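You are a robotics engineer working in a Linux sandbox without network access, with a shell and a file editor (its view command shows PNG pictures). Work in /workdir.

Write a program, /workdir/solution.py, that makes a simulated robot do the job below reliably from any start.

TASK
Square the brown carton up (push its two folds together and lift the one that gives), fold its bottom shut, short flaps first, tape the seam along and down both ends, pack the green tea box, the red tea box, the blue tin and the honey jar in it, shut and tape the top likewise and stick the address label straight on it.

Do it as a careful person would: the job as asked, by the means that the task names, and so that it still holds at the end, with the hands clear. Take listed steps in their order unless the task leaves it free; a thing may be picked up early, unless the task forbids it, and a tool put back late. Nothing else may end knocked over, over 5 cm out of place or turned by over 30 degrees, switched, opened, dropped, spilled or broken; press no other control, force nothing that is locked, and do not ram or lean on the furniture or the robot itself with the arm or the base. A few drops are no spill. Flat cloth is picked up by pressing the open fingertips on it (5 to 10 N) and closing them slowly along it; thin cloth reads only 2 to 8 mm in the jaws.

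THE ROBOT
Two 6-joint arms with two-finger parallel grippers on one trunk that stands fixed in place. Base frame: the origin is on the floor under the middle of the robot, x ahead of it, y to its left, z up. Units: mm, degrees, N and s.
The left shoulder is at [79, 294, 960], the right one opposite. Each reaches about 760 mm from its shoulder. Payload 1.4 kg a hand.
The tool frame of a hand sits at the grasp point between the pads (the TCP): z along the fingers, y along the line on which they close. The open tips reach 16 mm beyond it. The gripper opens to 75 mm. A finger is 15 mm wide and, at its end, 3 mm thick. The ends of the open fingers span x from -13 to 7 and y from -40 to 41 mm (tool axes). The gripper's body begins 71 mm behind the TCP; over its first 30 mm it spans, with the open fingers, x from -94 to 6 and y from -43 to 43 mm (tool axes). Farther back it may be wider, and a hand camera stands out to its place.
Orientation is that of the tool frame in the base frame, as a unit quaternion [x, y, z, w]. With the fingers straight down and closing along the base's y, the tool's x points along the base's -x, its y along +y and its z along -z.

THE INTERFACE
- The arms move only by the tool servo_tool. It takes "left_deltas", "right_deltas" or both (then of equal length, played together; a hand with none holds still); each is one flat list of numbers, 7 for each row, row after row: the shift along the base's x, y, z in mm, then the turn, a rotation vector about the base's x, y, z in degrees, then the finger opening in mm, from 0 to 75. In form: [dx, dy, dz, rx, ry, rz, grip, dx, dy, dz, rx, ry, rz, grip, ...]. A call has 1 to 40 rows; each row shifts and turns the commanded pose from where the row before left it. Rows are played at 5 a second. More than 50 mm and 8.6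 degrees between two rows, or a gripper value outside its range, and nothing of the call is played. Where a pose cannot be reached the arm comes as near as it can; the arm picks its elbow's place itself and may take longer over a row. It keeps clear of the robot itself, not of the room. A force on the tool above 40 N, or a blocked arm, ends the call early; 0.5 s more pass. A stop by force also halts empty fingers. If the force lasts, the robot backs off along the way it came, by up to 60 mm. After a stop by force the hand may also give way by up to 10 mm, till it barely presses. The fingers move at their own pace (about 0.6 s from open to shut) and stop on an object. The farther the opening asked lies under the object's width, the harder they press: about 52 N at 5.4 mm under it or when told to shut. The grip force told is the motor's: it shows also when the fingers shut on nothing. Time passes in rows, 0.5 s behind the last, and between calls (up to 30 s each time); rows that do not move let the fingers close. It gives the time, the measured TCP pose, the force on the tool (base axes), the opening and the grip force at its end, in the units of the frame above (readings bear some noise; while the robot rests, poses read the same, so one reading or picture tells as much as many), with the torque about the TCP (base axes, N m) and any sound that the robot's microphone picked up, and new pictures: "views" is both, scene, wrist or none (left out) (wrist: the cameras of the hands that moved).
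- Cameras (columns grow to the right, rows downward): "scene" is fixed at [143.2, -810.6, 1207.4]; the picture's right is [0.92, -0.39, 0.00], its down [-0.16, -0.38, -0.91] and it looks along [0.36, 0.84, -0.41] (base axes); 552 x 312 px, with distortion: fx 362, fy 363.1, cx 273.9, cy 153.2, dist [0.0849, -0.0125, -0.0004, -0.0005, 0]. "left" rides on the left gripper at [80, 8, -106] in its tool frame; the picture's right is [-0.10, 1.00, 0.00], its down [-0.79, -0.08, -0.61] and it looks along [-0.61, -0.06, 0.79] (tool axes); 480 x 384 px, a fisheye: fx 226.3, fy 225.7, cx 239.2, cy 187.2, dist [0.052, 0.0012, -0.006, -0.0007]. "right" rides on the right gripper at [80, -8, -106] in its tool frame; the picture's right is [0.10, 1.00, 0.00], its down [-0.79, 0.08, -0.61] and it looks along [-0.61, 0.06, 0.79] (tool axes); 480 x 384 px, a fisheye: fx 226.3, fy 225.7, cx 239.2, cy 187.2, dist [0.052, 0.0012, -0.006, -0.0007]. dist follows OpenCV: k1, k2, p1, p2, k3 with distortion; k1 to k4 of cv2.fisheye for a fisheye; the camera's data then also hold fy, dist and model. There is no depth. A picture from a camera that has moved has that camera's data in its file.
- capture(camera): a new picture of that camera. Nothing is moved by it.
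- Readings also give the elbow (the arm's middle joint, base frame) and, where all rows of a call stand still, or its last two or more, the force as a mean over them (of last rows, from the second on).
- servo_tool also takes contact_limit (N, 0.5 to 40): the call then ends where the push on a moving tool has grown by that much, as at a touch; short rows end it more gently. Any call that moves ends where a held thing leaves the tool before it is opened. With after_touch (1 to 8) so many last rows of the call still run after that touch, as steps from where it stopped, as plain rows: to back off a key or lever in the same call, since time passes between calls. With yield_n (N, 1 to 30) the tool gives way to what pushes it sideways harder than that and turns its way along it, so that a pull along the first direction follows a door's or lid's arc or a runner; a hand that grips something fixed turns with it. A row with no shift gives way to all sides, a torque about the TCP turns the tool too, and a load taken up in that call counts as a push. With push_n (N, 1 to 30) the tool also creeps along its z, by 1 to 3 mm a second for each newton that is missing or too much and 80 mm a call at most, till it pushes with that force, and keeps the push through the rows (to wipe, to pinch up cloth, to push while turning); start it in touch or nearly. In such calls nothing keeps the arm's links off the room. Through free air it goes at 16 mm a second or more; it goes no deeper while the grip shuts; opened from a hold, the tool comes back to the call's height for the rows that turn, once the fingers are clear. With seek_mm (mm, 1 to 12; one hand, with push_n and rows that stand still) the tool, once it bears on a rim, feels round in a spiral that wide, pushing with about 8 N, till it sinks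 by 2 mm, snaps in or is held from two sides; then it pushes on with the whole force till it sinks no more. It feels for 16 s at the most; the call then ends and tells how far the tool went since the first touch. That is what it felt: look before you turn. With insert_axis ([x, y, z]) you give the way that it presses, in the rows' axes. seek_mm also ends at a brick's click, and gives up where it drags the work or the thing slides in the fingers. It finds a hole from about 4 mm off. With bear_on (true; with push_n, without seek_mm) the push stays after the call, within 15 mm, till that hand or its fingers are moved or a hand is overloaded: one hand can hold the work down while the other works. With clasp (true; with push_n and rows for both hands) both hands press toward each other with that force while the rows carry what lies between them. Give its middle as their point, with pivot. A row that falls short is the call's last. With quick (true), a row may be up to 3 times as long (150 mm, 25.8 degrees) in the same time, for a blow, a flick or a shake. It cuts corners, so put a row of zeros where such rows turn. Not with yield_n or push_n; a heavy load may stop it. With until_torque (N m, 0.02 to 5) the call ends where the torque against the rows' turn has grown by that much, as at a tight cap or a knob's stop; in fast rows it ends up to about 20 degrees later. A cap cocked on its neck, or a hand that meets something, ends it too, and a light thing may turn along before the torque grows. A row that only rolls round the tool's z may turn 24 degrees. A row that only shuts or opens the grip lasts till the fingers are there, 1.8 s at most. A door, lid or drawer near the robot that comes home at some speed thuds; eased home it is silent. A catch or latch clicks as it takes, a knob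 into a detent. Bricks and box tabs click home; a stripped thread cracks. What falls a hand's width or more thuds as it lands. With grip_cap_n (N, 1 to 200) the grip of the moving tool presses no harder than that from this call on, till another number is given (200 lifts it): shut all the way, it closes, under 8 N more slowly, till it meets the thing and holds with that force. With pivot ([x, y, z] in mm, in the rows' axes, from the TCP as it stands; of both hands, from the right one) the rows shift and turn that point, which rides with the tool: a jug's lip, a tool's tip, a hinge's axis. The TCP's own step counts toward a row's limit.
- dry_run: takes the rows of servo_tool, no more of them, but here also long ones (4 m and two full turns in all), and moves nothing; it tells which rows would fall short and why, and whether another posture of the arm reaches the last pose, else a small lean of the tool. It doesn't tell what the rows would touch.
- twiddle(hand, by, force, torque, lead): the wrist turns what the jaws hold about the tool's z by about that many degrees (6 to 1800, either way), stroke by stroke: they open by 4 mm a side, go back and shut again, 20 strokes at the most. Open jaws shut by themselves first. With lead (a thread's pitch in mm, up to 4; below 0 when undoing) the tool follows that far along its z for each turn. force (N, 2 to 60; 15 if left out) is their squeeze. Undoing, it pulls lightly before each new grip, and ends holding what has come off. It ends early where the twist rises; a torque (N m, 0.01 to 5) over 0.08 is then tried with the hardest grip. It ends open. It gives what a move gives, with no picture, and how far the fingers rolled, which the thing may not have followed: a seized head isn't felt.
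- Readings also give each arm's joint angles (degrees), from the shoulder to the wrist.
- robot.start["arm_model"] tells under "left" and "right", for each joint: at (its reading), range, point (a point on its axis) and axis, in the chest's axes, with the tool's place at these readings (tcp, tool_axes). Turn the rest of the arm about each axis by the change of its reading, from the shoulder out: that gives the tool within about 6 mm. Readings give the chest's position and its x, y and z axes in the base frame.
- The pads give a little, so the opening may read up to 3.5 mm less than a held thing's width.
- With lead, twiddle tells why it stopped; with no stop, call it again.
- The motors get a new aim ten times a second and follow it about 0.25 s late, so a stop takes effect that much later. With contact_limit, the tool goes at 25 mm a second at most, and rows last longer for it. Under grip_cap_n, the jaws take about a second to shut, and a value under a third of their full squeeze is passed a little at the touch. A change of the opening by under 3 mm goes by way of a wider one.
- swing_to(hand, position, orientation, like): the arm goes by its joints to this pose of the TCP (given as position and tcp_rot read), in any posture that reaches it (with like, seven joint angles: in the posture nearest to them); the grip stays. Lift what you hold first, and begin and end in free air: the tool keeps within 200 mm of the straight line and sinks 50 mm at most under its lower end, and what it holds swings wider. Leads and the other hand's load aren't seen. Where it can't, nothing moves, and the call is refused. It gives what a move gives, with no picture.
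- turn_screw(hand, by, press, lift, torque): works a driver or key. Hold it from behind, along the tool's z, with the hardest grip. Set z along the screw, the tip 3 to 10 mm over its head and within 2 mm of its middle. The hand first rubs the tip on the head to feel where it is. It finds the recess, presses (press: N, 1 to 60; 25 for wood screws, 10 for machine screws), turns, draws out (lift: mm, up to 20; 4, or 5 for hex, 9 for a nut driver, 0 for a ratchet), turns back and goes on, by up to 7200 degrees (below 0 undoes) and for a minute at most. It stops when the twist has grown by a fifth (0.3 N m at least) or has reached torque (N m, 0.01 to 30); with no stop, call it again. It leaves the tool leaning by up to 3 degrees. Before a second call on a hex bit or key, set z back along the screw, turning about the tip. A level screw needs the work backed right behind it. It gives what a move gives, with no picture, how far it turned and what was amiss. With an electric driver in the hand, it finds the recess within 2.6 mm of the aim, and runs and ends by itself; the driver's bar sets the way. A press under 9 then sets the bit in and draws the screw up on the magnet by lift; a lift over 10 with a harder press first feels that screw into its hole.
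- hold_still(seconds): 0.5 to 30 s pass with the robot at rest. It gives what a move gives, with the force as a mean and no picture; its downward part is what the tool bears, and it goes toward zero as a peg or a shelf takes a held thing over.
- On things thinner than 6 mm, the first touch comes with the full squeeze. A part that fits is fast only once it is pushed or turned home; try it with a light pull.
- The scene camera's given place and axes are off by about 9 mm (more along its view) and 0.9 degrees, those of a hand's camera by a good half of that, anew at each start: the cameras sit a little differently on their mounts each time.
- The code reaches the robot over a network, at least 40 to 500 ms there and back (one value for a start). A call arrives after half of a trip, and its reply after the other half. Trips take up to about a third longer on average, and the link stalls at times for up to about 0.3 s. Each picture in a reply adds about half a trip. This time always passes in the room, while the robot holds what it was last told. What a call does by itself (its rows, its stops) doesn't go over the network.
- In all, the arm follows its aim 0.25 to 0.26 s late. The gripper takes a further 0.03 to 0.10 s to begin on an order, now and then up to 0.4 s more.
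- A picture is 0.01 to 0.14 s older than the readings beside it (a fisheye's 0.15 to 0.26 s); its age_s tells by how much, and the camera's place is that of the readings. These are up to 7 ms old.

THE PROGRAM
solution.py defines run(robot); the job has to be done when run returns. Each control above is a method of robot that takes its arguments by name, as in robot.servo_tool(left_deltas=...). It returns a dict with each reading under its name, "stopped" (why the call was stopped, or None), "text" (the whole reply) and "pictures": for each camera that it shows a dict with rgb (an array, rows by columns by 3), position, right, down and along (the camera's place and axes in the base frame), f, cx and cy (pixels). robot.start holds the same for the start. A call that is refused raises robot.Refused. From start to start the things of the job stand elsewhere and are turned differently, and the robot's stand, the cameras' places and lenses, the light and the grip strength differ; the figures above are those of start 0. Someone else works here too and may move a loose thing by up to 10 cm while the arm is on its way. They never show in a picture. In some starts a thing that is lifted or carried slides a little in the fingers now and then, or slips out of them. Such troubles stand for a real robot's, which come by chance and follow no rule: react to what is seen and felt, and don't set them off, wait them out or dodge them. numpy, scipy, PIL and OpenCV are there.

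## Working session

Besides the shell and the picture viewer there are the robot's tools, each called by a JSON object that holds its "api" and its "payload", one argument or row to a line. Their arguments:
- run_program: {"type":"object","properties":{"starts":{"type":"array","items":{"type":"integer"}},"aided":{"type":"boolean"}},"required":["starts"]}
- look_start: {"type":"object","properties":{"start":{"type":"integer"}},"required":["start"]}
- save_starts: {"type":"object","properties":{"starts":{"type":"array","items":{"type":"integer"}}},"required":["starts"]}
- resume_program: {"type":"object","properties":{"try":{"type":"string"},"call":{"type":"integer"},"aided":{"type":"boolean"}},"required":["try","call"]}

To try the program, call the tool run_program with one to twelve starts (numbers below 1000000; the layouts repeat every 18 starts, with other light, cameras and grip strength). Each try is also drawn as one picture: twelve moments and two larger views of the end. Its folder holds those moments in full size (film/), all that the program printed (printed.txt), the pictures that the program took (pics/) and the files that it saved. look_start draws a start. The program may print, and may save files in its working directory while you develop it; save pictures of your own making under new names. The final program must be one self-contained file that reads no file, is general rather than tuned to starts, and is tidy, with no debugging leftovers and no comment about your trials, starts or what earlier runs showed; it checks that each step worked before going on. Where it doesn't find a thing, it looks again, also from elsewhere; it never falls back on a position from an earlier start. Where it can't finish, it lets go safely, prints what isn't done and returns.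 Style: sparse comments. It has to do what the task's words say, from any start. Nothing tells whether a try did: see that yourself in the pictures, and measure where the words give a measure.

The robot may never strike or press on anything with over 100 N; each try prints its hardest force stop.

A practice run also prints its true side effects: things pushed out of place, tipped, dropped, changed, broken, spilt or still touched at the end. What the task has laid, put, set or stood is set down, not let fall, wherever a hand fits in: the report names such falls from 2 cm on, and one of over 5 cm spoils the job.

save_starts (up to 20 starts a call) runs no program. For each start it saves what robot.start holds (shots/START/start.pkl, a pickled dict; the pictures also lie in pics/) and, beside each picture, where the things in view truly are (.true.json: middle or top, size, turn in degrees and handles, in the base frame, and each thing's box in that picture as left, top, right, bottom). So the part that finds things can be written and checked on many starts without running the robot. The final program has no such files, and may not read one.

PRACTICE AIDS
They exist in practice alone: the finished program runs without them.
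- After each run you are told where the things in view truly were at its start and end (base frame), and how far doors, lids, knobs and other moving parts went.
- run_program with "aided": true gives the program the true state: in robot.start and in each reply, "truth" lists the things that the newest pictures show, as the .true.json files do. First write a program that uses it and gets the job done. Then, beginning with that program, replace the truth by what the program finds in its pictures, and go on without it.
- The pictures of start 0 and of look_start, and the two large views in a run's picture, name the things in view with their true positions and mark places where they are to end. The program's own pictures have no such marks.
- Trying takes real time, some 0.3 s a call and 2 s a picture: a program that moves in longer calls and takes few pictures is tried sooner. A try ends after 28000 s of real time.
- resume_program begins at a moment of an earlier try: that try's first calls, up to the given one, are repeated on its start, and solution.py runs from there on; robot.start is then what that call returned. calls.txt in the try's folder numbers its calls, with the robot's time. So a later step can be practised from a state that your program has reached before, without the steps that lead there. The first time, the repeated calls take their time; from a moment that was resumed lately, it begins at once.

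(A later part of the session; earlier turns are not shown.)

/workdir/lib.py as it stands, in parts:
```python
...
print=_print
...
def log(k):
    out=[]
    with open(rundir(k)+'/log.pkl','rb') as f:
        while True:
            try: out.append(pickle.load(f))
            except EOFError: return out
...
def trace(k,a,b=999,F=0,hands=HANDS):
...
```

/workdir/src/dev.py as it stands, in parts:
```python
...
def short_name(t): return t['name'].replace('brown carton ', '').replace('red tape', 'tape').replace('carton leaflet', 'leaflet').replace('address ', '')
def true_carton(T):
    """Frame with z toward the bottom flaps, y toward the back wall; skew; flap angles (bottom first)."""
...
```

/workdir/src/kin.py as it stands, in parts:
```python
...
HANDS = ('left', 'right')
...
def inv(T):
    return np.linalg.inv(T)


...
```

```bash
cd /workdir && cat src/tape.py src/pack.py
```

```text
AXIS = 29.0
ROLLER = np.array([141.5, -50.5, AXIS])
HANDLE = pose([-48, -17.5, AXIS], axes([sd(20), 0, -cd(20)], X))
GUN = np.array([(x, -17.5, AXIS, 20) for x in (-135, -100, -65)] + [(110, -25, AXIS, 26)]
               + [(36 + 30 * cd(a), 8 + 30 * sd(a), AXIS, 30) for a in range(0, 360, 60)]
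               + [(*ROLLER[:2], z, 12) for z in (12, 44)])
DRAGS = np.array([pose([x, -17.5, AXIS], axes([sd(t), 0, -cd(t)], -X)) for x in (-135, -110, -85) for t in range(20, 61, 5)])
FLATS = tips([turn(Y, lean) @ axes(-Z, c * X) for lean in range(-60, 61, 5) for c in (1, -1)])
SEAM = np.array([  # the roller's way round the carton: x, z, its course, the gun's lean and the force on the card
    (122.5, 7, 90, 0, 4), (122.5, 22, 90, 0, 4), (122.5, 36, 90, 0, 3.5), (123, 48, 90, 0, 0.5), (124, 62, 90, 0, 0),
    (119, 70, 180, 0, 0), (104, 70, 180, 0, 0), (100, 63, 180, 0, 3), (88, 63, 180, 0, 8), (66, 63, 180, 0, 8),
    (44, 63, 180, 0, 8), (20, 63, 180, -8, 7), (-10, 63, 180, -20, 7), (-40, 63, 180, -33, 7), (-65, 63, 180, -44, 7),
    (-85, 63, 180, -52, 6), (-98, 63, 180, -57, 3), (-108, 64, 180, -57, 0.5), (-122, 64, 180, -57, 0),
    (-128, 54, 270, -57, 0), (-127, 42, 270, -57, 0), (-122.5, 38, 270, -57, 3), (-122.5, 22, 270, -57, 4),
    (-122.5, 4, 270, -57, 4)])
HANDOVER = 11


def on_seam(carton, x, z, course, lean, force):
    """The roller's frame, the way it goes and its force on the card."""
    R = carton.T[:3, :3] @ turn(Y, -course)
    return carton.T @ pose([x, 0, z], axes(-Y, -Z) @ turn(Z, -lean)), R[:, 0], force * R[:, 2]


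class Taper(Folder):
    """Tapes the carton's seam."""

    home = rest = None

    def heard(self, sound):
        return any(line.startswith('heard') and sound in line for line in self.now['text'].split('\n'))

    def on_gun(self, gun):
        """The hand's pose on the handle, turned as far as the wrist needs; the gun follows as the jaws shut."""
        poses = pose(at(gun.T, HANDLE[:3, 3]), turn(Z, np.arange(16.0)) @ gun.T[:3, :3] @ HANDLE[:3, :3])
        return poses[np.argmin(np.abs(np.maximum(self.arm['right'].solve(poses)[0][:, 5], 113.0) - 113.0))]

    def drag_gun(self, x, y, yaw):
        gun = self.things['tape gun']
        goal = gun.changed([x, y, TABLE, yaw])
        marks = [(lifted(T, up), 0 * Z, []) for T in (gun.T, goal.T) for up in (0, 45)]
        stance = self.stance('right', marks, 60, DRAGS, without=('tape gun',))
        stance.approach(stance(lifted(gun.T, 45.0)), stance(lifted(gun.T, 36.0)))
        self.move(10.0, right=stance(gun.T))
        self.jaws('right', 0.0)
        pull = 1.2 * unit(goal.state[:3] - gun.state[:3] + Z)
        self.move(6.0, right=[stance(blend(gun.T, goal.T, t), pull) for t in np.linspace(0, 1, 6)] + [stance(goal.T)])
        self.jaws('right', 60.0)
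        self.move(10.0, right=stance(lifted(goal.T, 45.0)))
        self.things['tape gun'] = goal
        self.review([goal, gun], ['right'], enough=0.25)

    def take_gun(self, doubts=2):
        gun = self.review([self.things['tape gun']], ['right'], enough=0.25)
        if self.arm['right'].solve(pose([0 * Z, 80 * Z]) @ self.on_gun(gun))[1].min() < 2.0:
            self.home = gun.state[[0, 1, 3]] if self.home is None else self.home
            plain = gun.changed([0, 0, TABLE, 0])
            probes = [('right', lifted(plain.T @ HANDLE, up)[None], 60, 0 * Z) for up in (0, 80)]
            self.drag_gun(*self.spot(gun.state[[0, 1, 3]], [plain], GUN[2:, :3], probes, (130.0, 130.0, 60.0)))
        T = self.on_gun(self.things['tape gun'])
        self.travel('right', lifted(T, 60.0), 65.0)
        if doubts and not self.unmoved('right', 'tape gun', 0.25):
            self.show('GUNMOVED', [])
            return self.take_gun(doubts - 1)
        self.settle(right=lifted(T, 36.0))
        self.settle(right=T)
        if abs(self.jaws('right', 0.0) - 22.0) > 5.0:
            raise Failed('the tape gun is not in the hand')
        self.arm['right'].hold(np.column_stack([at(inv(HANDLE), GUN[:, :3]), GUN[:, 3]]), 4.0, at(inv(HANDLE), [15, -5, AXIS]))
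        self.move(10.0, right=lifted(T, 80.0))
        del self.things['tape gun']
        self.rest = T
        return Stance(self, 'right', 22.0, 0.0, pose(-ROLLER) @ HANDLE)

    def leave_gun(self):
        T = self.rest
        self.travel('right', lifted(T, 60.0), step=25.0)
        self.settle(right=lifted(T, 25.0))
        self.move(6.0, right=lifted(T, -2.0))
        self.arm['right'].hold()
        self.move(right=T)
        self.jaws('right', 60.0)
        self.move(right=lifted(T, 60.0))
        gun = T @ inv(HANDLE)
        self.things['tape gun'] = Thing('tape gun', [*gun[:2, 3], TABLE, heading(gun[:, 0])])

    def clamp(self, rivals):
        """Presses both long flaps shut with the left hand's spread fingers."""
        carton = self.carton
        angles = np.linspace(min(carton.state[[5 + BACK, 5 + FRONT]]), 90.0, 5)
        frame = lambda angle, off=0.0: carton.T @ pose([-15, 0, HEIGHT / 2 + BOARD + 60 * cd(angle) + off])
        span = lambda angle: min(75.0, 2 * (76.75 - 60 * sd(angle)))
        marks = [(frame(a, 3.0), -force * Z, carton.folded({BACK: a, FRONT: a}).boxes()) for a, force in zip(angles, np.linspace(2, 10, 5))]
        stance = self.stance('left', marks, span(angles[0]), FLATS, lambda R: 1 + R[:, 2, 2], rivals=[None] * 4 + rivals)
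        stance.approach(stance(frame(angles[0], 25.0)), stance(frame(angles[0], 10.0)))
        for angle, (_, force, _) in zip(angles, marks):
            self.move(10.0, span(angle), left=stance(frame(angle), force))
        self.jaws('left', 20.0)
        self.things['carton'] = carton.folded(dict.fromkeys(range(4), 90.0))
        return stance, frame(90.0)

    def steady(self, rivals):
        """Moves the left hand from the seam to beside the tape."""
        carton = self.carton
        plans = [(self.stance('left', [(T, -10 * Z, carton.boxes())] * len(rivals), 0, liking=lambda R: 1 + R[:, 2, 2], rivals=rivals), T)
                 for T in carton.T @ pose(grid((-50, -15), [52], [HEIGHT / 2 + BOARD + 1]))]
        stance, T = min(plans, key=lambda plan: plan[0].cost)
        self.withdraw('left')
        stance.approach(stance(lifted(T, 20.0)), stance(lifted(T, 8.0)))
        self.move(10.0, left=[stance(T), stance(T, -10 * Z)])
        return stance, T

    def tape(self):
        gun = self.take_gun()
        carton, trim = self.carton, np.zeros(3)
        along = carton.T[:3, 0]
        rivals = gun.shapes([on_seam(carton, *row) for row in SEAM])
        stay, spot = self.clamp([rivals[HANDOVER - 1]])

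        def run(row, gain=0.8):
            T, way, push = on_seam(carton, *row)
            free = np.array([way, carton.T[:3, 1], np.cross(way, carton.T[:3, 1])])[:3 - push.any()]
            for _ in range(1 if push.any() else 4):
                force = push + 0.6 * way + trim
                self.move(6.0, right=gun(T, force), left=stay(spot, -10 * Z - 0.6 * (force @ along) * along))
                self.show('%d %d %s %s %s' % (row[0], row[1], trim @ carton.T[:3, :3], (gun.lag(T) @ carton.T[:3, :3]).round(), 'r' * self.heard('rip')), [])
                trim[:] = np.clip(trim + gain * gun.lack(T, *free) @ free, -3.0, 3.0)
                if np.abs(free @ gun.lag(T)).max() < 3.5:
                    break

        start = lambda off: gun(on_seam(carton, SEAM[0, 0] + off, *SEAM[0, 1:])[0])
        gun.grip = 0.0
        gun.approach(start(35.0), start(15.0))
        for k, row in enumerate(SEAM):
            if k == HANDOVER:
                stay, spot = self.steady(rivals[HANDOVER - 1::2])
            run(row)
        for lean, force in ((-42, 3.5), (-30, 3.5), (-24, 4.5), (-18, 5.5)):
            run([-128, *SEAM[-1, 1:3], lean, force], 0.0)
            if self.heard('snap'):
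                break
        else:
            raise Failed('the tape is not cut')
        self.move(8.0, right=[gun(on_seam(carton, x, *SEAM[-1, 1:3], lean, 0)[0]) for x in (-136, -165)], left=stay(spot, -10 * Z))
        self.withdraw('left')
        self.park('left')
        self.leave_gun()

    def taped(self, steep):
        """Whether the seam and both end walls are more deeply coloured than the card on either side."""
        views = [self.look(h, at(self.carton.T, [-70 * s, 0, 30]), 260.0, steep * Z - s * self.carton.T[:3, 0]) for h, s in SIDE.items()]
        carton = self.inspect()
        spots = np.vstack([grid((-113.5, 113.5), [0], (26, 38)), grid(range(-90, 91, 30), [0], [HEIGHT / 2 + BOARD])])
        facing = np.array([-X, -X, X, X] + [Z] * 7) @ carton.T[:3, :3].T
        P = at(carton.T, spots[:, None] + grid([0], (-9, -3, 3, 9, -55, -45, 45, 55), [0]))
        deeper = []
        for view in views:
            rgb = sample(view.rgb, view.project(P)) + 5.0
            depth = np.log(rgb[..., 0] / rgb[..., 2])
            deeper.append((depth[:, :4].min(1) - depth[:, 4:].mean(1)) * (((view.T[:3, 3] - P[:, 0]) * facing).sum(1) > 0))
        self.show('taped %s' % (100 * np.max(deeper, 0)).round(), [])
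        return np.max(deeper, 0).min() > 0.05

    def seal(self):
        self.align(False)
        self.tape()
        if not any(map(self.taped, (0.7, 0.3))):
            raise Failed('the tape does not run along the seam and down both ends')

    def tidy(self):
        if self.home is not None:
            self.review([self.things['tape gun']], ['right'], enough=0.25)
            self.drag_gun(*self.home)
        self.park(*HANDS)


PAD = np.array([-3.0, 0.0, 4.0])
HOLD = 27.0
BERTHS = dict(zip(GOODS, [(-4, 42), (-4, -26), (73, 38), (72, -28)]))
NIPS = np.array([pose(-24 * sd(slant) * Y, turn(Z, slant) @ axes(X, c * Y)) @ pose(-TIP) for slant in range(-70, 41, 10) for c in (1, -1)])
LID = HEIGHT / 2 + BOARD


def grasps(options):
    """Tool poses on one of the goods, each from a heading, a sideways lean and a pitch."""
    return tips(turn(Z, options[..., 0]) @ turn(X, options[..., 1]) @ turn(Y, -options[..., 2]) @ axes(-Z, -X), PAD)


def breadth(name):
    return np.ptp(SHAPES[name][0].corners[:, 1])


class Packer(Taper):
    """Fills and labels the carton."""

    load = None

    def picking(self, h, name, pitch, leeway):
        options = grid(range(0, 360, 180 if 'box' in name else 10), (-10, 0, 10), pitch + np.arange(-leeway, leeway + 1, 5))
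        marks = [(lifted(self.things[name].T, HOLD + up), 0 * Z, []) for up in (0, 60)]
        return self.stance(h, marks, breadth(name) + 16, grasps(options),
                           lambda R: options[:, 1] ** 2 / 100 + ((options[:, 2] - pitch) / leeway) ** 2, without=(name,))

    def pick(self, stance, name):
        """Lifts one of the goods, unless a last look shows that it has been moved."""
        h, above = stance.hand, lambda up: stance(lifted(thing.T, HOLD + up))
        thing = self.things[name]
        stance.approach(above(60.0))
        if not self.unmoved(h, name):
            return False
        thing = self.things[name]
        self.settle(**{h: above(34.0)})
        self.move(8.0, **{h: above(0.0)})
        held = abs(self.jaws(h, 0.0, grip_cap_n=30.0) - breadth(name)) < 7.0
        self.show('%s %.1f' % (name, self.now[h + '_opening']), [])
        if held:
            self.arm[h].hold([(*stance.point + 7 * Z, 42 if 'box' in name else 32)], 1.2, stance.point)
            self.load = stance, self.things.pop(name)
        else:
            self.jaws(h, stance.grip)
        self.move(10.0, **{h: above(60.0)})
        return held

    def put(self, stance, name, frames):
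        """Sets the held thing down by way of the frames, lowest first."""
        h = stance.hand
        stance.grip = 0.0
        stance.approach(stance(frames[-1]))
        self.move(12.0, **{h: [stance(T) for T in frames[:0:-1]]})
        self.settle(**{h: stance(frames[1])})
        self.move(6.0, **{h: stance(lifted(frames[0], -2.0))})
        self.arm[h].hold()
        self.move(**{h: stance(frames[0])})
        self.show('set %s' % stance.lag(frames[0]), [])
        if not self.holds(h):
            raise Failed(f'the {name} has slipped')
        self.jaws(h, breadth(name) + 8.0, grip_cap_n=200.0)
        self.load = None
        self.move(5.0, **{h: stance(frames[1])})
        self.move(15.0, **{h: [stance(T) for T in frames[2:]]})

    def holds(self, h):
        return self.now[h + '_opening'] > 16.0

    def put_back(self):
        """Returns what was picked up to its place; if it has slipped, it lies somewhere under the hand."""
        stance, thing = self.load
        h = stance.hand
        if self.holds(h):
            self.put(stance, thing.name, [lifted(thing.T, HOLD + up) for up in (0, 25, 65)])
        else:
            thing.state[:2] = self.tool(h)[:2, 3]
            self.arm[h].hold()
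            self.jaws(h, 0.0, grip_cap_n=200.0)
        self.things[thing.name], self.load = thing, None

    def relay(self, name, pitch):
        """The left hand sets a thing down where the right can take it."""
        stance = self.picking('left', name, 15, 30)
        if self.pick(stance, name):
            y = stance.G[:3, 1]
            stance.G = pose(R=turn(np.cross(y, Z), -np.degrees(np.arcsin(y[2])))) @ stance.G
            thing = self.load[1].changed([0, 0, TABLE, -heading(-stance.G[:3, 0])])
            probes = [(h, lifted(T, up)[None], breadth(name) + 16, 0 * Z) for up in (HOLD, HOLD + 60) for h, T in
                      (('left', thing.T @ stance.G), ('right', lifted(grasps(np.array([180, 0, pitch])), TABLE)))]
            x, y, yaw = self.spot([330, 30, -50], [thing], grid((-30, 30), (-20, 20), [0]), probes, (150.0, 150.0, 50.0))
            thing.state += [x, y, 0, yaw]
            self.put(stance, name, [lifted(thing.T, HOLD + up) for up in (0, 25, 65)])
            self.things[name] = thing
        self.park('left')

    def stowing(self, name):
        """How to set a thing down in its berth; the hand leans from the wall, so that it lands on its inner edge."""
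        T, (x, y), plans = self.carton.T, BERTHS[name], []
        shaft = [box(T @ spun(Z, 90 * k), [half, -170, -50], [half + 60, 170, 127]) for k, half in enumerate([110, 75] * 2)]
        for lean in np.sign(y) * np.array([0, 7, 14, 20]):
            edge = np.sign(y) * breadth(name) / 2 * Y
            berth = T @ pose([x, y, BOARD - HEIGHT / 2] - edge, turn(X, lean)) @ pose(edge + HOLD * Z)
            frames = [pose(up * Z - min(0.4, up / 150) * y * T[:3, 1]) @ berth for up in (0, 45, 100, 150, 210)]
            frames[1] = lifted(berth, 45)
            stance = self.stance('right', [(F, 0 * Z, shaft) for F in frames], breadth(name) - 8,
                                 grasps(grid((0, 180), [0], range(-10, 51, 5))), lambda R: 1 + R[:, 2, 2], without=('carton', name))
            plans.append((stance.cost + abs(lean) / 20, stance, frames))
        return min(plans, key=lambda plan: plan[0])[1:]

    def stow(self, name):
        for _ in range(8):
            if name not in self.things:
                return self.inspect()
            berth, frames = self.stowing(name)
            pitch = np.degrees(np.arcsin(-berth.G[2, 0]))
            stance = self.picking('right', name, pitch, 10)
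            if stance.cost > 2.0:
                self.park('right')
                self.relay(name, pitch)
                continue
            self.park('left')
            if self.pick(stance, name):
                self.put(berth, name, frames)
        raise Failed(f'the {name} is not packed')

    def label(self):
        self.park('right')
        feeder, carton = self.review([self.things['label feeder']], ['left']), self.carton
        laid = [carton.T @ pose([x, -26, LID + up], turn(Y, dip)) for x, up, dip in
                ((-42, 70, 4), (-42, 50, 4), (-38, 32, 8), (-42, 10, 24), (-90, 15, 24))]
        plans = []
        for dip in (4, 14, 24):
            taken = feeder.T @ pose([0, -68, 75], turn(Z, 90)) @ pose([(-30, 0, 0), (0, 0, 0), (-32, 0, 1), (-48, 0, 28), (-50, 0, 75)], turn(Y, dip))
            marks = [(T, 0 * Z, feeder.boxes()[:1] + carton.boxes()) for T in taken] + [(T, 0 * Z, []) for T in laid]
            plans.append((self.stance('left', marks, 12, NIPS, lambda R: 2 - 2 * R[:, 0, 2] + dip / 30, without=('label feeder', 'carton')), taken))
        nip, taken = min(plans, key=lambda plan: plan[0].cost)
        nip.grip = 24.0
        nip.approach(nip(taken[0] @ pose(-12 * X)), nip(taken[0]))
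        self.move(8.0, left=nip(taken[1]))
        self.jaws('left', 0.0)
        self.move(5.0, left=[nip(T) for T in taken[2:]], views='wrist', rest=2)
        self.view('left'); self.show('nip %.2f' % self.now['left_opening'], [])
        self.arm['left'].hold([(*at(inv(nip.G), [x, y, -0.3 * x]), 22) for x in (25, 80) for y in (-20, 20)])
        self.travel('left', nip(laid[0]), step=20.0)
        self.settle(left=nip(laid[1]))
        self.arm['left'].hold()
        self.move(5.0, left=[nip(T) for T in laid[2:4]])
        dabs = carton.T @ pose(grid((42, 0, -42), [-26], [LID + 1]))
        dab = self.stance('right', [(T, -6 * Z, carton.boxes()) for T in dabs], 30, FLATS, lambda R: 2 + 2 * R[:, 2, 2],
                          rivals=[self.shape('left'), None])
        dab.approach(dab(lifted(dabs[0], 25.0)))
        for k, T in enumerate(dabs):
            self.move(8.0, right=[dab(lifted(T, 15.0)), dab(T), dab(T, -6 * Z)])
            if k == 0:
                self.jaws('left', 10.0)
                self.move(5.0, left=nip(laid[4]))
                self.park('left')
            self.move(10.0, right=[dab(T), dab(lifted(T, 20.0))])
        label = self.review([Thing('label', [*at(carton.T, [0, -26, LID + 1]), carton.state[3]])], ['right'])
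        self.show('label %s %.1f' % (at(inv(carton.T), label.state[:3]), label.state[3] - carton.state[3]), [])
        if abs(wrap(label.state[3] - self.inspect().state[3], 90.0)) > 8.0:
            raise Unfinished('the label is crooked')
```

```bash
cd /workdir && cat lib.py | head -120; cat fake.py; cat exp/p3.py; cat mk sum; cat t2.py
```

```text
import json,pickle,glob
for f in ('kin','body','shape','cam','rig','find','carton','tape','pack','job','dev'): exec(compile(open(f'/workdir/src/{f}.py').read(),f'/workdir/src/{f}.py','exec'))
print=_print
np.set_printoptions(precision=1, suppress=True, linewidth=200)
from PIL import Image
def start(i): return pickle.load(open(f'/workdir/shots/{i}/start.pkl','rb'))
def truth(i):
    T={}
    for c in ['scene','right','left']:
        for t in json.load(open(f'/workdir/shots/{i}/pics/000_{c}.true.json'))['things']: T[t['name']]=t
    return T
def rundir(k):
    if k==-1: return sorted(glob.glob('/workdir/runs/*'))[-1]
    if isinstance(k,tuple): return sorted(glob.glob(f'/workdir/runs/{k[0]:03d}_*start{k[1]}'))[0]
    return sorted(glob.glob(f'/workdir/runs/{int(k):03d}_*'))[0]
def log(k):
    out=[]
    with open(rundir(k)+'/log.pkl','rb') as f:
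        while True:
            try: out.append(pickle.load(f))
            except EOFError: return out
def ortho(v,z,x0,x1,y0,y1,res=2):
    xs=np.arange(x1,x0,-res); ys=np.arange(y1,y0,-res)
    P=np.stack(list(np.meshgrid(xs,ys,indexing='ij'))+[np.full((len(xs),len(ys)),z)],-1).astype(float)
    m=v.project(P).astype(np.float32)
    return cv2.remap(v.rgb,m[...,0],m[...,1],cv2.INTER_LINEAR)
def tile(ims,cols,out='/workdir/v/a.png'):
    h=max(i.shape[0] for i in ims); w=max(i.shape[1] for i in ims)
    W=np.zeros((h*((len(ims)+cols-1)//cols),w*cols,3),np.uint8)
    for k,i in enumerate(ims):
        if i.ndim==2: i=np.dstack([i]*3)
        W[k//cols*h:k//cols*h+i.shape[0],k%cols*w:k%cols*w+i.shape[1]]=i
    Image.fromarray(W).save(out)

def flat_truth(T):
    T={k.replace('brown carton ',''):v for k,v in T.items()}
    M={'brown carton':(0,0),'left wall':(-35,0),'back wall':(149.9,0),'right wall':(185.2,0),'left bottom flap':(-35,-84.9),'left top flap':(-35,84.9),'right bottom flap':(185.2,-84.9),'right top flap':(185.2,84.9),'front bottom flap':(0,-88.8),'front top flap':(0,88.8),'back bottom flap':(149.9,-88.8),'back top flap':(149.9,88.8)}
    a=np.array([complex(*M[k]) for k in M if k in T]); b=np.array([complex(*T[k]['centre'][:2]) for k in M if k in T])
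    r=np.vdot(a-a.mean(),b-b.mean()); r/=abs(r); o=b.mean()-r*a.mean()
    return pose([o.real,o.imag,740],turn(Z,np.degrees(np.angle(r))))

def plan(v,F,x0,x1,y0,y1,res=.5,grid=20):
    xs=np.arange(x0,x1,res); ys=np.arange(y1,y0,-res)
    P=np.stack(list(np.meshgrid(xs,ys))+[np.zeros((len(ys),len(xs)))],-1)
    m=v.project(at(F,P)).astype(np.float32)
    im=cv2.remap(v.rgb,m[...,0],m[...,1],cv2.INTER_CUBIC)
    if grid:
        for x in range(int(np.ceil(x0/grid))*grid,x1,grid):
            cv2.putText(im,str(x),(int((x-x0)/res)-8,10),0,.35,(255,255,0))
            for y in range(int(np.ceil(y0/grid))*grid,y1,grid):
                cv2.circle(im,(int((x-x0)/res),int((y1-y)/res)),1,(0,255,0),-1)
                cv2.putText(im,str(y),(0,int((y1-y)/res)+3),0,.35,(255,255,0))
    return im

def true_things(T):
    W={}
    for k in SHAPES:
        n={'tape gun':'red tape gun','leaflet':'carton leaflet'}.get(k,k)
        if n in T:
            t=T[n]; p=at(pose(t['centre'],turn(Z,t['yaw'])),[0,-94*(k=='leaflet'),0]); W[k]=Thing(k,[*p[:2],740,t['yaw']])
    F=flat_truth(T); W['carton']=Carton(*at(F,[75,0,0])[:2],heading(F[:3,0]))
    return W
def survey(st,cal=False):
    T,V=pickle.load(open(f'/workdir/data/s{st}.pkl','rb')); arms={h:Arm(h) for h in HANDS}; out=[]
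    if cal:
        c=pickle.load(open('/workdir/cal.pkl','rb'))
        for h in HANDS: arms[h].state,arms[h].gain=c[st,h]
    for h,q,q0,pic in V:
        v=View(pic,arms[h],q,arms[h].balls(q,75),RADII); v.q0=q0; out.append(v)
    return true_things(T),arms,out
def draw(v,things,others=(),reach=2.5,sc=1):
    im=cv2.resize(np.clip(v.rgb,0,255).astype(np.uint8),None,fx=sc,fy=sc,interpolation=cv2.INTER_CUBIC)
    P,m,n,part,ok=v.edges([p for t in things for p in t.parts()],[p for t in others for p in t.parts()],reach); px=v.project(P)
    for p,a,o in zip(px,m,ok):
        p,a=[tuple(int(x) for x in (z+.5)*sc) for z in (p,a)]
        if o: cv2.line(im,p,a,(255,0,255))
        cv2.circle(im,p,1,(0,255,0) if o else (255,0,0),-1)
    return im[:int(280*sc)]
EDGES=[300,215,157,314,168,244,195,253,365,151,153,360,190,304,294,252,297,245]
class Fake:
    class Refused(Exception): pass
    fake=True
    def __init__(s,st):
        s.start=dict(start(st),text='',stopped=None); s.T={h:chain(h,np.delete(s.start[h+'_joint angles'],2))[0] for h in HANDS}; s.t=0
    def servo_tool(s,**k):
        r=dict(s.start)
        for h in HANDS:
            for row in np.reshape(k.get(h+'_deltas',[]),(-1,7)):
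                assert np.linalg.norm(row[:3])<50 and np.linalg.norm(row[3:6])<8.6,row
                s.T[h]=pose(s.T[h][:3,3]+row[:3],from_rotvec(row[3:6])@s.T[h][:3,:3])
            r[h+'_joint angles']=list(np.insert(joints(h,s.T[h])[0],2,0))
        s.t+=.7+k.get('seconds',0)+max(len(k.get(h+'_deltas',[])) for h in HANDS)/35
        r['time_s']=s.t; r['pictures']={}
        return r
    hold_still=servo_tool
def world(st,cls=None):
    g=(cls or Finder)(Fake(st)); g.things=true_things(pickle.load(open('/workdir/layouts.pkl','rb'))[st]); g.edge=EDGES[st]
    g.things.setdefault('leaflet',Thing('leaflet',[780,-200,740,-90]))
    return g
def trace(k,a,b=999,F=0,hands=HANDS):
    G=np.eye(4)
    for p in glob.glob(rundir(k)+'/state*')+glob.glob(rundir(k)+'/view*')[:1]:
        e=pickle.load(open(p,'rb')); G=e.get('self',e)['gauge']; break
    for r in log(k):
        if a<=r['n']<=b:
            T={short_name(t):t for t in r['truth']}; K,s=true_carton(T)
            if K is None: continue
            K=G@K; f=lambda v:str(np.round(v).astype(int).tolist()).replace(',','')
            print(r['n'],'%.0f'%r['time_s'],*[h[0]+f(at(inv(K)@r['tool'][h],TIP))+F*f(10*push(r,h)@K[:3,:3]) for h in hands],'C'+f(K[:3,3]),f(Rot.from_matrix(K[:3,:3]).as_euler('ZYX',degrees=True)),'sk%.0f'%s,
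              ' '.join('%s%.0f'%(''.join(w[0] for w in n.split()[:2]),t['now']) for n,t in sorted(T.items()) if 'flap' in n and abs(t['now'])>2 and abs(t['now']-90)>.6))
def views(k,*ns):
    out=[]; arms={}
    for p in sorted(glob.glob(rundir(k)+'/view*')):
        if not ns or int(p[-8:-5]) in ns:
            d=pickle.load(open(p,'rb')); v=View.__new__(View); v.__dict__.update(d); v.n=int(p[-8:-5])
            v.arm=arms.setdefault(d['arm']['hand'],Arm(d['arm']['hand'])); v.arm.__dict__.update(d['arm'])
            v.raw=cv2.GaussianBlur(v.raw.astype(np.float32),(0,0),.6); v.clear=v.clear.astype(np.float32); v.things={}
            for n,t in d['things'].items():
                v.things[n]=Carton(0,0,0) if n=='carton' else Thing(n,[]); v.things[n].__dict__.update(t)
            out.append(v)
import sys,os,io
from lib import *
import lib
class Dry(Dev,[c for n,c in lib.__dict__.items() if n in('Folder','Taper','Packer','Job')][-1]):
    def view(s,h): pass
    def match(s,v,g,*a): return g[0]
    def pick(s,S,name):
        s.width=breadth(name); r=super().pick(S,name); s.width=22; return r
    def show(s,*a,**k): pass
    def note(s,r): pass
    def holds(s,h): return True
    def taped(s,x): return True
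    def heard(s,x): return True
    def jaws(s,h,grip,**k):
        super().jaws(h,grip,**k); return s.width if hasattr(s,'width') else 22
    def reach(s,h,T,force=(0,0,0),point=(0,0,0)):
        q=super().reach(h,T,force,point); s.real[tuple(q.round(4))]=super().reach(h,T); return q
    def take(s,r):
        super().take(r)
        if s.live: s.q={h:s.real.get(tuple(s.aim[h].round(4)),s.aim[h]) for h in HANDS}
    real={}
    def route(s,h,goal,grip):
        c=s.arm[h].clearance(goal,grip,[],other=s.shape(other(h)))
        if c<.3: lib.print('clash',inspect.stack()[3].function,inspect.stack()[4].function,h[0],'%.1f'%c)
        return super().route(h,goal,grip)
Stance.lag=lambda s,f:np.zeros(3)
def dry(st,f):
    out=[]; lib.print=lambda *a:out.append(' '.join(' '.join(map(str,a)).split()))
    g=world(st,Dry); t0=time.time()
    try: g.park(*HANDS); f(g)
    except Failed as e:
        import traceback; lib.print('FAIL',e,*['%s:%d'%(t.name,t.lineno) for t in traceback.extract_tb(e.__traceback__) if 'src' in t.filename and 'rig' not in t.filename])
    return '%d cpu%.0f t%.0f '%(st,time.time()-t0,g.now['time_s'])+'; '.join(out).replace('why ','')
def one(f,st,a): return str(a)+dry(st,lambda g:f(g,*a))[1:]
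def scan(f,st,args,n=300):
    import multiprocessing as mp
    with mp.Pool(2) as p:
        for l in p.starmap(one,[(f,st,a) for a in args],1): print(l[:n])
def each(f,starts=None):
    import multiprocessing as mp
    with mp.Pool(2) as p:
        for l in p.starmap(dry,[(s,f) for s in starts or [int(a) for a in sys.argv[1:]] or range(18)],1): print(l[:700])

class G(Dev, Job):
    def play(self, rows, options):
        if len(rows[0]) == 2 and len(rows) > 12:
            for k in range(0, len(rows), 3): super().play(rows[k:k + 3], dict(options, views='both' if k in (12, 18, 24) else 'none'))
        else: super().play(rows, options)

@guarded
def run(robot):
    g = G(robot, RES)
    next(g.carries([*g.bench(g.carton), 0.0]))[1]()
#!/bin/bash
# mk RES UPTO [file]
cd /workdir; (cat src/{kin,body,shape,cam,rig,find,carton,tape,pack,job,dev}.py; echo "RES, UPTO = $1, $2"; cat ${3:-go.py}) > solution.py; python3 -m py_compile solution.py; date +%T
#!/bin/bash
# sum [run] : troubles of each start of a run
cd /workdir; r=${1:-$(ls runs | tail -1 | cut -c1-3)}; date +%T
for d in $(ls -dv runs/${r}_*); do echo "${d#runs/} $(grep == $d/out.txt | tail -1 | cut -d' ' -f1-4)"; grep -E "${2:-TROUBLE|EXC|MOVED|SLID|^#[0-9]+ \[}" $d/out.txt | grep -v "'heard: snap'" | sed 's/out of reach, approached as far as the arm can: row [0-9]*//' | cut -c1-${W:-210} | head -${H:-6}; done
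from fake import *
def f(g):
    g.why=2.5
    for k,(n,s) in enumerate(g.steps()[1:]):
        if k in (5,6,7,8): del g.things[GOODS[k-5]]; continue
        s()
        if k in (0,1,2,4,9,10): lib.print(k,g.carton.place[:3].round())
each(f)
```

```bash
cd /workdir && cat > t.py <<'E'
from lib import *
L=log(62)
for r in L:
    if r['n']>=14:
        print(r['n'],'%.1f'%r['time_s'],'R q',np.delete(r['right_joint angles'],2).round(),'aim',r['aim']['right'].round(),'| L q',np.delete(r['left_joint angles'],2).round(),'aim',r['aim']['left'].round())
trace(62,8,30,1)
E
python3 t.py | cut -c1-200; sed -n 120,140p lib.py
```

```text
103 339.6 R q [   4.    5.   73.   81.   81. -104.] aim [   4.    5.   74.   80.   81. -104.] | L q [22. 50. 36. 72. 47. 74.] aim [22. 50. 36. 72. 47. 74.]
104 343.1 R q [   4.    5.   73.   81.   81. -104.] aim [   4.    5.   74.   80.   81. -104.] | L q [22. 50. 36. 72. 47. 74.] aim [22. 50. 36. 72. 47. 74.]
105 349.9 R q [   4.    5.   73.   81.   81. -104.] aim [   4.    5.   74.   80.   81. -104.] | L q [ 25.  58.  69.  -1.  28. -86.] aim [ 25.  58.  68.  -0.  28. -86.]
106 350.8 R q [   4.    5.   73.   81.   81. -104.] aim [   4.    5.   74.   80.   81. -104.] | L q [ 26.  58.  69.  -2.  29. -85.] aim [ 26.  57.  69.  -2.  29. -85.]
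107 351.7 R q [   4.    5.   73.   81.   81. -104.] aim [   4.    5.   74.   80.   81. -104.] | L q [ 26.  57.  69.  -3.  29. -84.] aim [ 26.  57.  69.  -2.  29. -85.]
108 352.6 R q [   4.    5.   73.   81.   81. -104.] aim [   4.    5.   74.   80.   81. -104.] | L q [ 26.  57.  70.  -2.  29. -85.] aim [ 26.  57.  69.  -2.  29. -85.]
109 353.9 R q [   4.    5.   73.   81.   81. -104.] aim [   4.    5.   74.   80.   81. -104.] | L q [ 26.  57.  70.  -2.  29. -85.] aim [ 26.  57.  69.  -2.  29. -85.]
110 361.9 R q [-33.  21. 141. -31.  27.  52.] aim [-33.  21. 141. -33.  27.  52.] | L q [ 26.  57.  70.  -2.  29. -85.] aim [ 26.  57.  69.  -2.  29. -85.]
111 362.8 R q [-31.  21. 142. -35.  29.  56.] aim [-31.  21. 142. -36.  29.  55.] | L q [ 26.  57.  70.  -2.  29. -85.] aim [ 26.  57.  69.  -2.  29. -85.]
112 364.9 R q [-29.  22. 142. -38.  30.  58.] aim [-28.  22. 143. -39.  29.  58.] | L q [ 28.  57.  70.  -4.  29. -83.] aim [ 29.  57.  70.  -4.  27. -84.]
113 366.2 R q [-28.  17. 145. -38.  34.  60.] aim [-27.  17. 145. -39.  33.  60.] | L q [ 27.  56.  69.   1.  28. -85.] aim [ 29.  56.  69.   1.  26. -85.]
114 367.5 R q [-28.  19. 140. -30.  32.  53.] aim [-27.  19. 140. -30.  30.  54.] | L q [ 28.  50.  82. -11.  34. -79.] aim [ 30.  50.  81. -11.  31. -79.]
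115 368.8 R q [-28.  20. 134. -21.  29.  47.] aim [-27.  20. 135. -21.  27.  47.] | L q [ 30.  44.  94. -22.  39. -73.] aim [ 31.  44.  94. -22.  36. -73.]
116 370.1 R q [-28.  23. 128. -11.  27.  40.] aim [-27.  22. 129. -11.  24.  40.] | L q [ 32.  39. 105. -31.  45. -68.] aim [ 33.  39. 106. -33.  43. -68.]
117 371.3 R q [-28.  26. 121.   1.  25.  31.] aim [-26.  26. 121.   2.  23.  31.] | L q [ 35.  34. 115. -39.  54. -63.] aim [ 36.  34. 115. -41.  52. -63.]
118 372.8 R q [-26.  29. 113.  14.  23.  21.] aim [-25.  29. 114.  15.  21.  21.] | L q [ 38.  29. 125. -46.  62. -58.] aim [ 39.  29. 124. -49.  60. -58.]
119 374.1 R q [-25.  34. 103.  29.  22.  10.] aim [-23.  34. 104.  30.  21.  10.] | L q [ 44.  26. 131. -50.  76. -54.] aim [ 45.  26. 130. -53.  73. -54.]
120 375.7 R q [-23.  40.  93.  44.  22.  -2.] aim [-21.  39.  94.  45.  20.  -1.] | L q [ 51.  23. 137. -54.  88. -50.] aim [ 51.  23. 136. -57.  86. -49.]
121 377.0 R q [-20.  44.  84.  55.  23. -11.] aim [-19.  45.  84.  58.  21. -11.] | L q [ 58.  22. 138. -52. 102. -45.] aim [ 58.  22. 137. -56. 100. -45.]
122 378.5 R q [-18.  50.  73.  69.  23. -20.] aim [-16.  50.  74.  71.  22. -20.] | L q [ 66.  22. 138. -52. 116. -40.] aim [ 66.  21. 137. -55. 114. -40.]
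123 379.8 R q [-18.  44.  86.  52.  22.  -9.] aim [-17.  44.  87.  51.  22.  -8.] | L q [ 64.  23. 139. -58. 111. -41.] aim [ 64.  23. 139. -60. 111. -41.]
124 382.1 R q [-20.  49.  77.  58.  23. -13.] aim [-20.  49.  78.  57.  23. -13.] | L q [ 65.  20. 145. -60. 113. -40.] aim [ 65.  20. 145. -60. 113. -40.]
125 389.8 R q [ 16. -12.  89.  81.  85. -93.] aim [ 16. -12.  90.  80.  84. -93.] | L q [ 65.  20. 145. -60. 113. -40.] aim [ 65.  20. 145. -60. 113. -40.]
126 391.4 R q [ 16. -12.  89.  81.  85. -94.] aim [ 16. -12.  90.  80.  84. -93.] | L q [ 65.  20. 145. -60. 113. -40.] aim [ 65.  20. 145. -60. 113. -40.]
127 396.2 R q [ 16. -12.  89.  81.  85. -94.] aim [ 16. -12.  90.  80.  84. -93.] | L q [  62.  -10.  118.   25.  100. -108.] aim [  62.  -10.  119.   25.  100. -108.]
128 397.8 R q [ 16. -12.  89.  81.  85. -94.] aim [ 16. -12.  90.  80.  84. -93.] | L q [  62.  -10.  118.   25.  101. -109.] aim [  62.  -10.  119.   25.  100. -108.]
129 402.9 R q [ 16. -12.  89.  81.  85. -94.] aim [ 16. -12.  90.  80.  84. -93.] | L q [  89.  -45.  135.   39.  131. -103.] aim [  89.  -45.  135.   39.  131. -102.]
130 404.2 R q [ 16. -12.  89.  81.  85. -94.] aim [ 16. -12.  90.  80.  84. -93.] | L q [  89.  -45.  135.   39.  131. -103.] aim [  89.  -45.  135.   39.  131. -102.]
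131 406.4 R q [   3.  -40.  103.   81.   78. -105.] aim [   3.  -40.  104.   80.   78. -105.] | L q [  89.  -45.  135.   39.  131. -103.] aim [  89.  -45.  135.   39.  131. -102.]
132 407.7 R q [   3.  -40.  103.   81.   78. -105.] aim [   3.  -40.  104.   80.   78. -105.] | L q [  89.  -45.  135.   39.  131. -103.] aim [  89.  -45.  135.   39.  131. -102.]
            out.append(v)
    return out
def true_model(v):
    T={k:t for k,t in v.truth.items() if t['n']>=v.n-1}; K,a=true_carton(T); K=v.gauge@K
    e=Rot.from_matrix(K[:3,:3]).as_euler('ZYX',degrees=True); c=Carton(0,0,0); c.roll=round(e[2]/90)*90.
    c.state=np.array([*K[:3,3],e[0],a]+[v.truth.get('%s %s flap'%(s,n),{}).get('now',0) for n in('bottom','top') for s in('right','back','left','front')])
    return c.reversed() if v.things['carton'].state[9]>45 else c
def top(g,extra=(),sc=.3,tag=''):
    im=np.full((int(800*sc),int(1300*sc),3),235,np.uint8); px=lambda P:np.int32(np.c_[(480-P[:,1])*sc,(900-P[:,0])*sc])
    cv2.fillConvexPoly(im,px(np.array([[163,416],[163,-416],[0,-416],[0,416]])),(120,120,120)); cv2.polylines(im,[px(np.array([[g.edge,480],[g.edge,-900]]))],0,(0,120,120))
    col={'carton':(170,130,90),'leaflet':(255,255,255),'tape gun':(200,0,0),'label feeder':(40,40,40),'green tea box':(0,150,0),'red tea box':(220,60,60),'blue tin':(0,0,220),'honey jar':(220,180,0)}
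    for t in g.things.values():
        for T,p in t.parts(): cv2.fillConvexPoly(im,cv2.convexHull(px(at(T,p.corners))),col.get(t.name,(0,0,0)))
    for t in extra:
        for T,p in t.parts(): cv2.polylines(im,[cv2.convexHull(px(at(T,p.corners)))],1,(200,0,200))
    cv2.putText(im,tag,(2,14),0,.5,(0,0,0)); im[-1]=0; im[:,-1]=0
    return im
def push(r,h):
    q=np.delete(r[h+'_joint angles'],2); a=Arm(h); G=np.array([a.give(q,e,TIP) for e in np.eye(3)]); w=STIFFNESS/np.array([.2,.5,.35,.035,.035,.045])
    return np.linalg.lstsq((G*w).T,(r['aim'][h]-q)*w,rcond=None)[0]
```

```bash
cd /workdir && cat > t.py <<'E'
from lib import *
trace(62,111,124,1)
G=None
for r in log(62):
    if 112<=r['n']<=124:
        T={short_name(t):t for t in r['truth']}; K,s=true_carton(T)
        if K is None: continue
        print(r['n'],*[h[0]+str((100*(inv(K)@r['tool'][h])[:3,[2,0]].T).round().ravel()) for h in HANDS])
E
python3 t.py | cut -c1-200; ls runs/062*/pics | head -30
```

```text
111 363 l[-127 -1 26][1 0 -2] r[125 0 25][-7 7 7] C[499 -212 866] [-121 0 0] sk92 
112 365 l[-112 -2 27][34 -4 -2] r[116 -1 26][-44 8 2] C[499 -211 866] [-121 0 0] sk91 
113 366 l[-113 -1 27][35 -2 2] r[116 -2 27][-44 8 1] C[497 -210 871] [-119 -1 -2] sk85 
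114 368 l[-114 -1 26][36 -6 5] r[115 -2 26][-39 3 8] C[493 -208 869] [-114 0 -2] sk84 
115 369 l[-114 -2 27][39 0 4] r[116 -1 26][-39 4 6] C[485 -204 870] [-108 -1 -2] sk84 
116 370 l[-114 -1 26][45 9 5] r[116 -2 26][-44 14 9] C[474 -199 871] [-101 0 -3] sk83 
117 371 l[-114 -2 26][39 -2 5] r[116 -1 27][-45 7 3] C[466 -196 870] [-94 0 -3] sk83 
118 373 l[-115 -1 26][35 -1 6] r[117 -1 27][-37 11 9] C[454 -189 873] [-87 0 -3] sk83 
119 374 l[-115 -1 26][40 -3 3] r[117 -1 27][-46 12 -1] C[445 -187 871] [-78 0 -3] sk82 
120 376 l[-115 0 26][29 -5 12] r[117 -2 27][-36 14 1] C[432 -179 874] [-70 1 -3] sk82 
121 377 l[-116 0 25][47 -2 5] r[117 -1 28][-43 5 0] C[424 -176 872] [-62 -1 -3] sk81 
122 378 l[-116 0 25][42 0 6] r[118 -2 27][-37 8 1] C[410 -170 873] [-53 0 -3] sk81 
123 380 l[-115 4 25][11 -5 6] r[95 -56 27][-3 29 -9] C[432 -156 870] [-37 2 1] sk65 
124 382 l[-139 13 28][17 -2 -5] r[125 -64 28][6 7 -3] C[432 -155 866] [-37 0 0] sk68 
112 l[ 85.  46. -27. -53.  65. -55.] r[-89.  36. -28. -39. -92.   6.]
113 l[ 86.  41. -29. -50.  67. -54.] r[-85.  46. -28. -48. -88.   2.]
114 l[ 86.  43. -29. -51.  67. -54.] r[-83.  47. -31. -49. -87.   0.]
115 l[ 87.  41. -29. -50.  68. -54.] r[-82.  50. -30. -52. -86.  -1.]
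116 l[ 89.  37. -28. -46.  70. -55.] r[-79.  54. -30. -56. -83.  -3.]
117 l[ 89.  37. -28. -46.  70. -55.] r[-76.  57. -31. -59. -81.  -4.]
118 l[ 90.  34. -26. -43.  71. -55.] r[-74.  60. -31. -62. -78.  -6.]
119 l[ 90.  33. -28. -43.  71. -56.] r[-70.  64. -31. -65. -75.  -6.]
120 l[ 92.  29. -25. -38.  73. -57.] r[-67.  66. -32. -68. -73.  -8.]
121 l[ 91.  29. -28. -40.  72. -56.] r[-64.  70. -31. -71. -70. -10.]
122 l[ 93.  25. -26. -36.  74. -58.] r[-61.  72. -33. -74. -67. -10.]
123 l[ 98. -10. -19.  -5.  74. -67.] r[-31.  87. -38. -92. -37.  -9.]
124 l[ 97.  -8. -25. -10.  77. -64.] r[-30.  88. -36. -93. -36. -10.]
135_right.json
135_right.png
150_left.json
150_left.png
150_right.json
150_right.png
150_scene.json
150_scene.png
152_left.json
152_left.png
152_right.json
152_right.png
152_scene.json
152_scene.png
154_left.json
154_left.png
154_right.json
154_right.png
154_scene.json
154_scene.png
159_right.json
159_right.png
161_left.json
161_left.png
164_left.json
164_left.png
166_right.json
166_right.png
```

```bash
cd /workdir && cat > t.py <<'E'
from lib import *
for k in [(61,21),(61,26),(61,27),(61,33),(58,7),57,53]:
    out=[];last=None
    for r in log(k):
        T={short_name(t):t for t in r['truth']}; K,s=true_carton(T)
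        if K is None or not any('wall' in n for n in T): continue
        f=max([abs(t['now']) for n,t in T.items() if 'bottom flap' in n]+[0])
        key=(round(s/1.5),round(Rot.from_matrix(K[:3,:3]).as_euler('ZYX',degrees=True)[2]/90),f>20)
        if key!=last and s>55: out.append('%d:%.0f%s%s'%(r['n'],s,'^'*(key[1]==0),'f'*key[2]))
        last=key
    print(k,' '.join(out[4:40]))
E
python3 t.py | cut -c1-420
```

```text
(61, 21) 86:83 97:83 98:68^ 99:70^ 112:71^ 113:68^ 129:71^ 130:67^ 146:65^ 147:65^ 158:67^ 160:62^ 161:55^ 172:61^ 182:74^ 206:66^ 207:65^ 222:64^ 223:65^
(61, 26) 93:116 95:135 97:93 111:90 112:70^ 130:70^ 131:73^ 132:68^ 147:64^ 148:66^ 162:64^ 163:68^ 164:68^ 177:70^ 182:70^f 185:76^f 186:85^f 187:86^f 191:86^f 210:83^f 211:80^f 212:81^f 233:82^f 268:83^f 271:85^f 272:86^f 315:88^f 320:88^f 327:91^f
(61, 27) 122:135 124:93 139:102 140:82 143:81 168:86 169:92^ 182:90^ 183:89^ 198:88^ 199:88^f 243:88^f 248:88^f 253:91^f 375:88^f
(61, 33) 82:93 97:90 98:92^ 113:63^ 114:66^ 134:73^ 148:73^ 150:68^ 151:60^ 152:56^ 159:58^f 160:59^f 161:69^f 163:73^f 180:63^f 182:65^f 198:69^f 199:67^f 215:69^f 216:71^f 231:71^f 236:75^f 237:79^f 238:83^f 239:84^f 244:82^f 264:74^f 265:71^f 280:78^f 297:79^f 298:79^f 300:82^f 301:85^f 321:86^f 349:92^f 350:92f
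(58, 7) 84:93 98:91 99:90^ 112:90^f 147:89^f 167:91^f 260:90f 272:90f 276:90f 291:90f 293:90f 300:90f 320:90f 333:90f 334:90f 335:90f 340:90f 343:90f 345:90f 356:90f 358:90f 364:90f 365:90f 367:90f 369:90f 380:90f 382:90f 387:90f 388:90f 397:90f 398:90f 400:90f 401:90f 402:90f 406:90f 409:90f
57 373:90f 375:90f 376:90f 381:90f 382:90f 393:90f 395:90f 405:90f 434:90f 444:90f 445:90f 450:90f 458:90f 459:90f 465:90f 486:90f 487:90f 488:90f 490:90f 491:90f 492:90f 549:90f 551:90f 562:90f
53 55:116 57:135 59:93 68:90 70:65^ 80:68^ 81:66^ 82:60^
```

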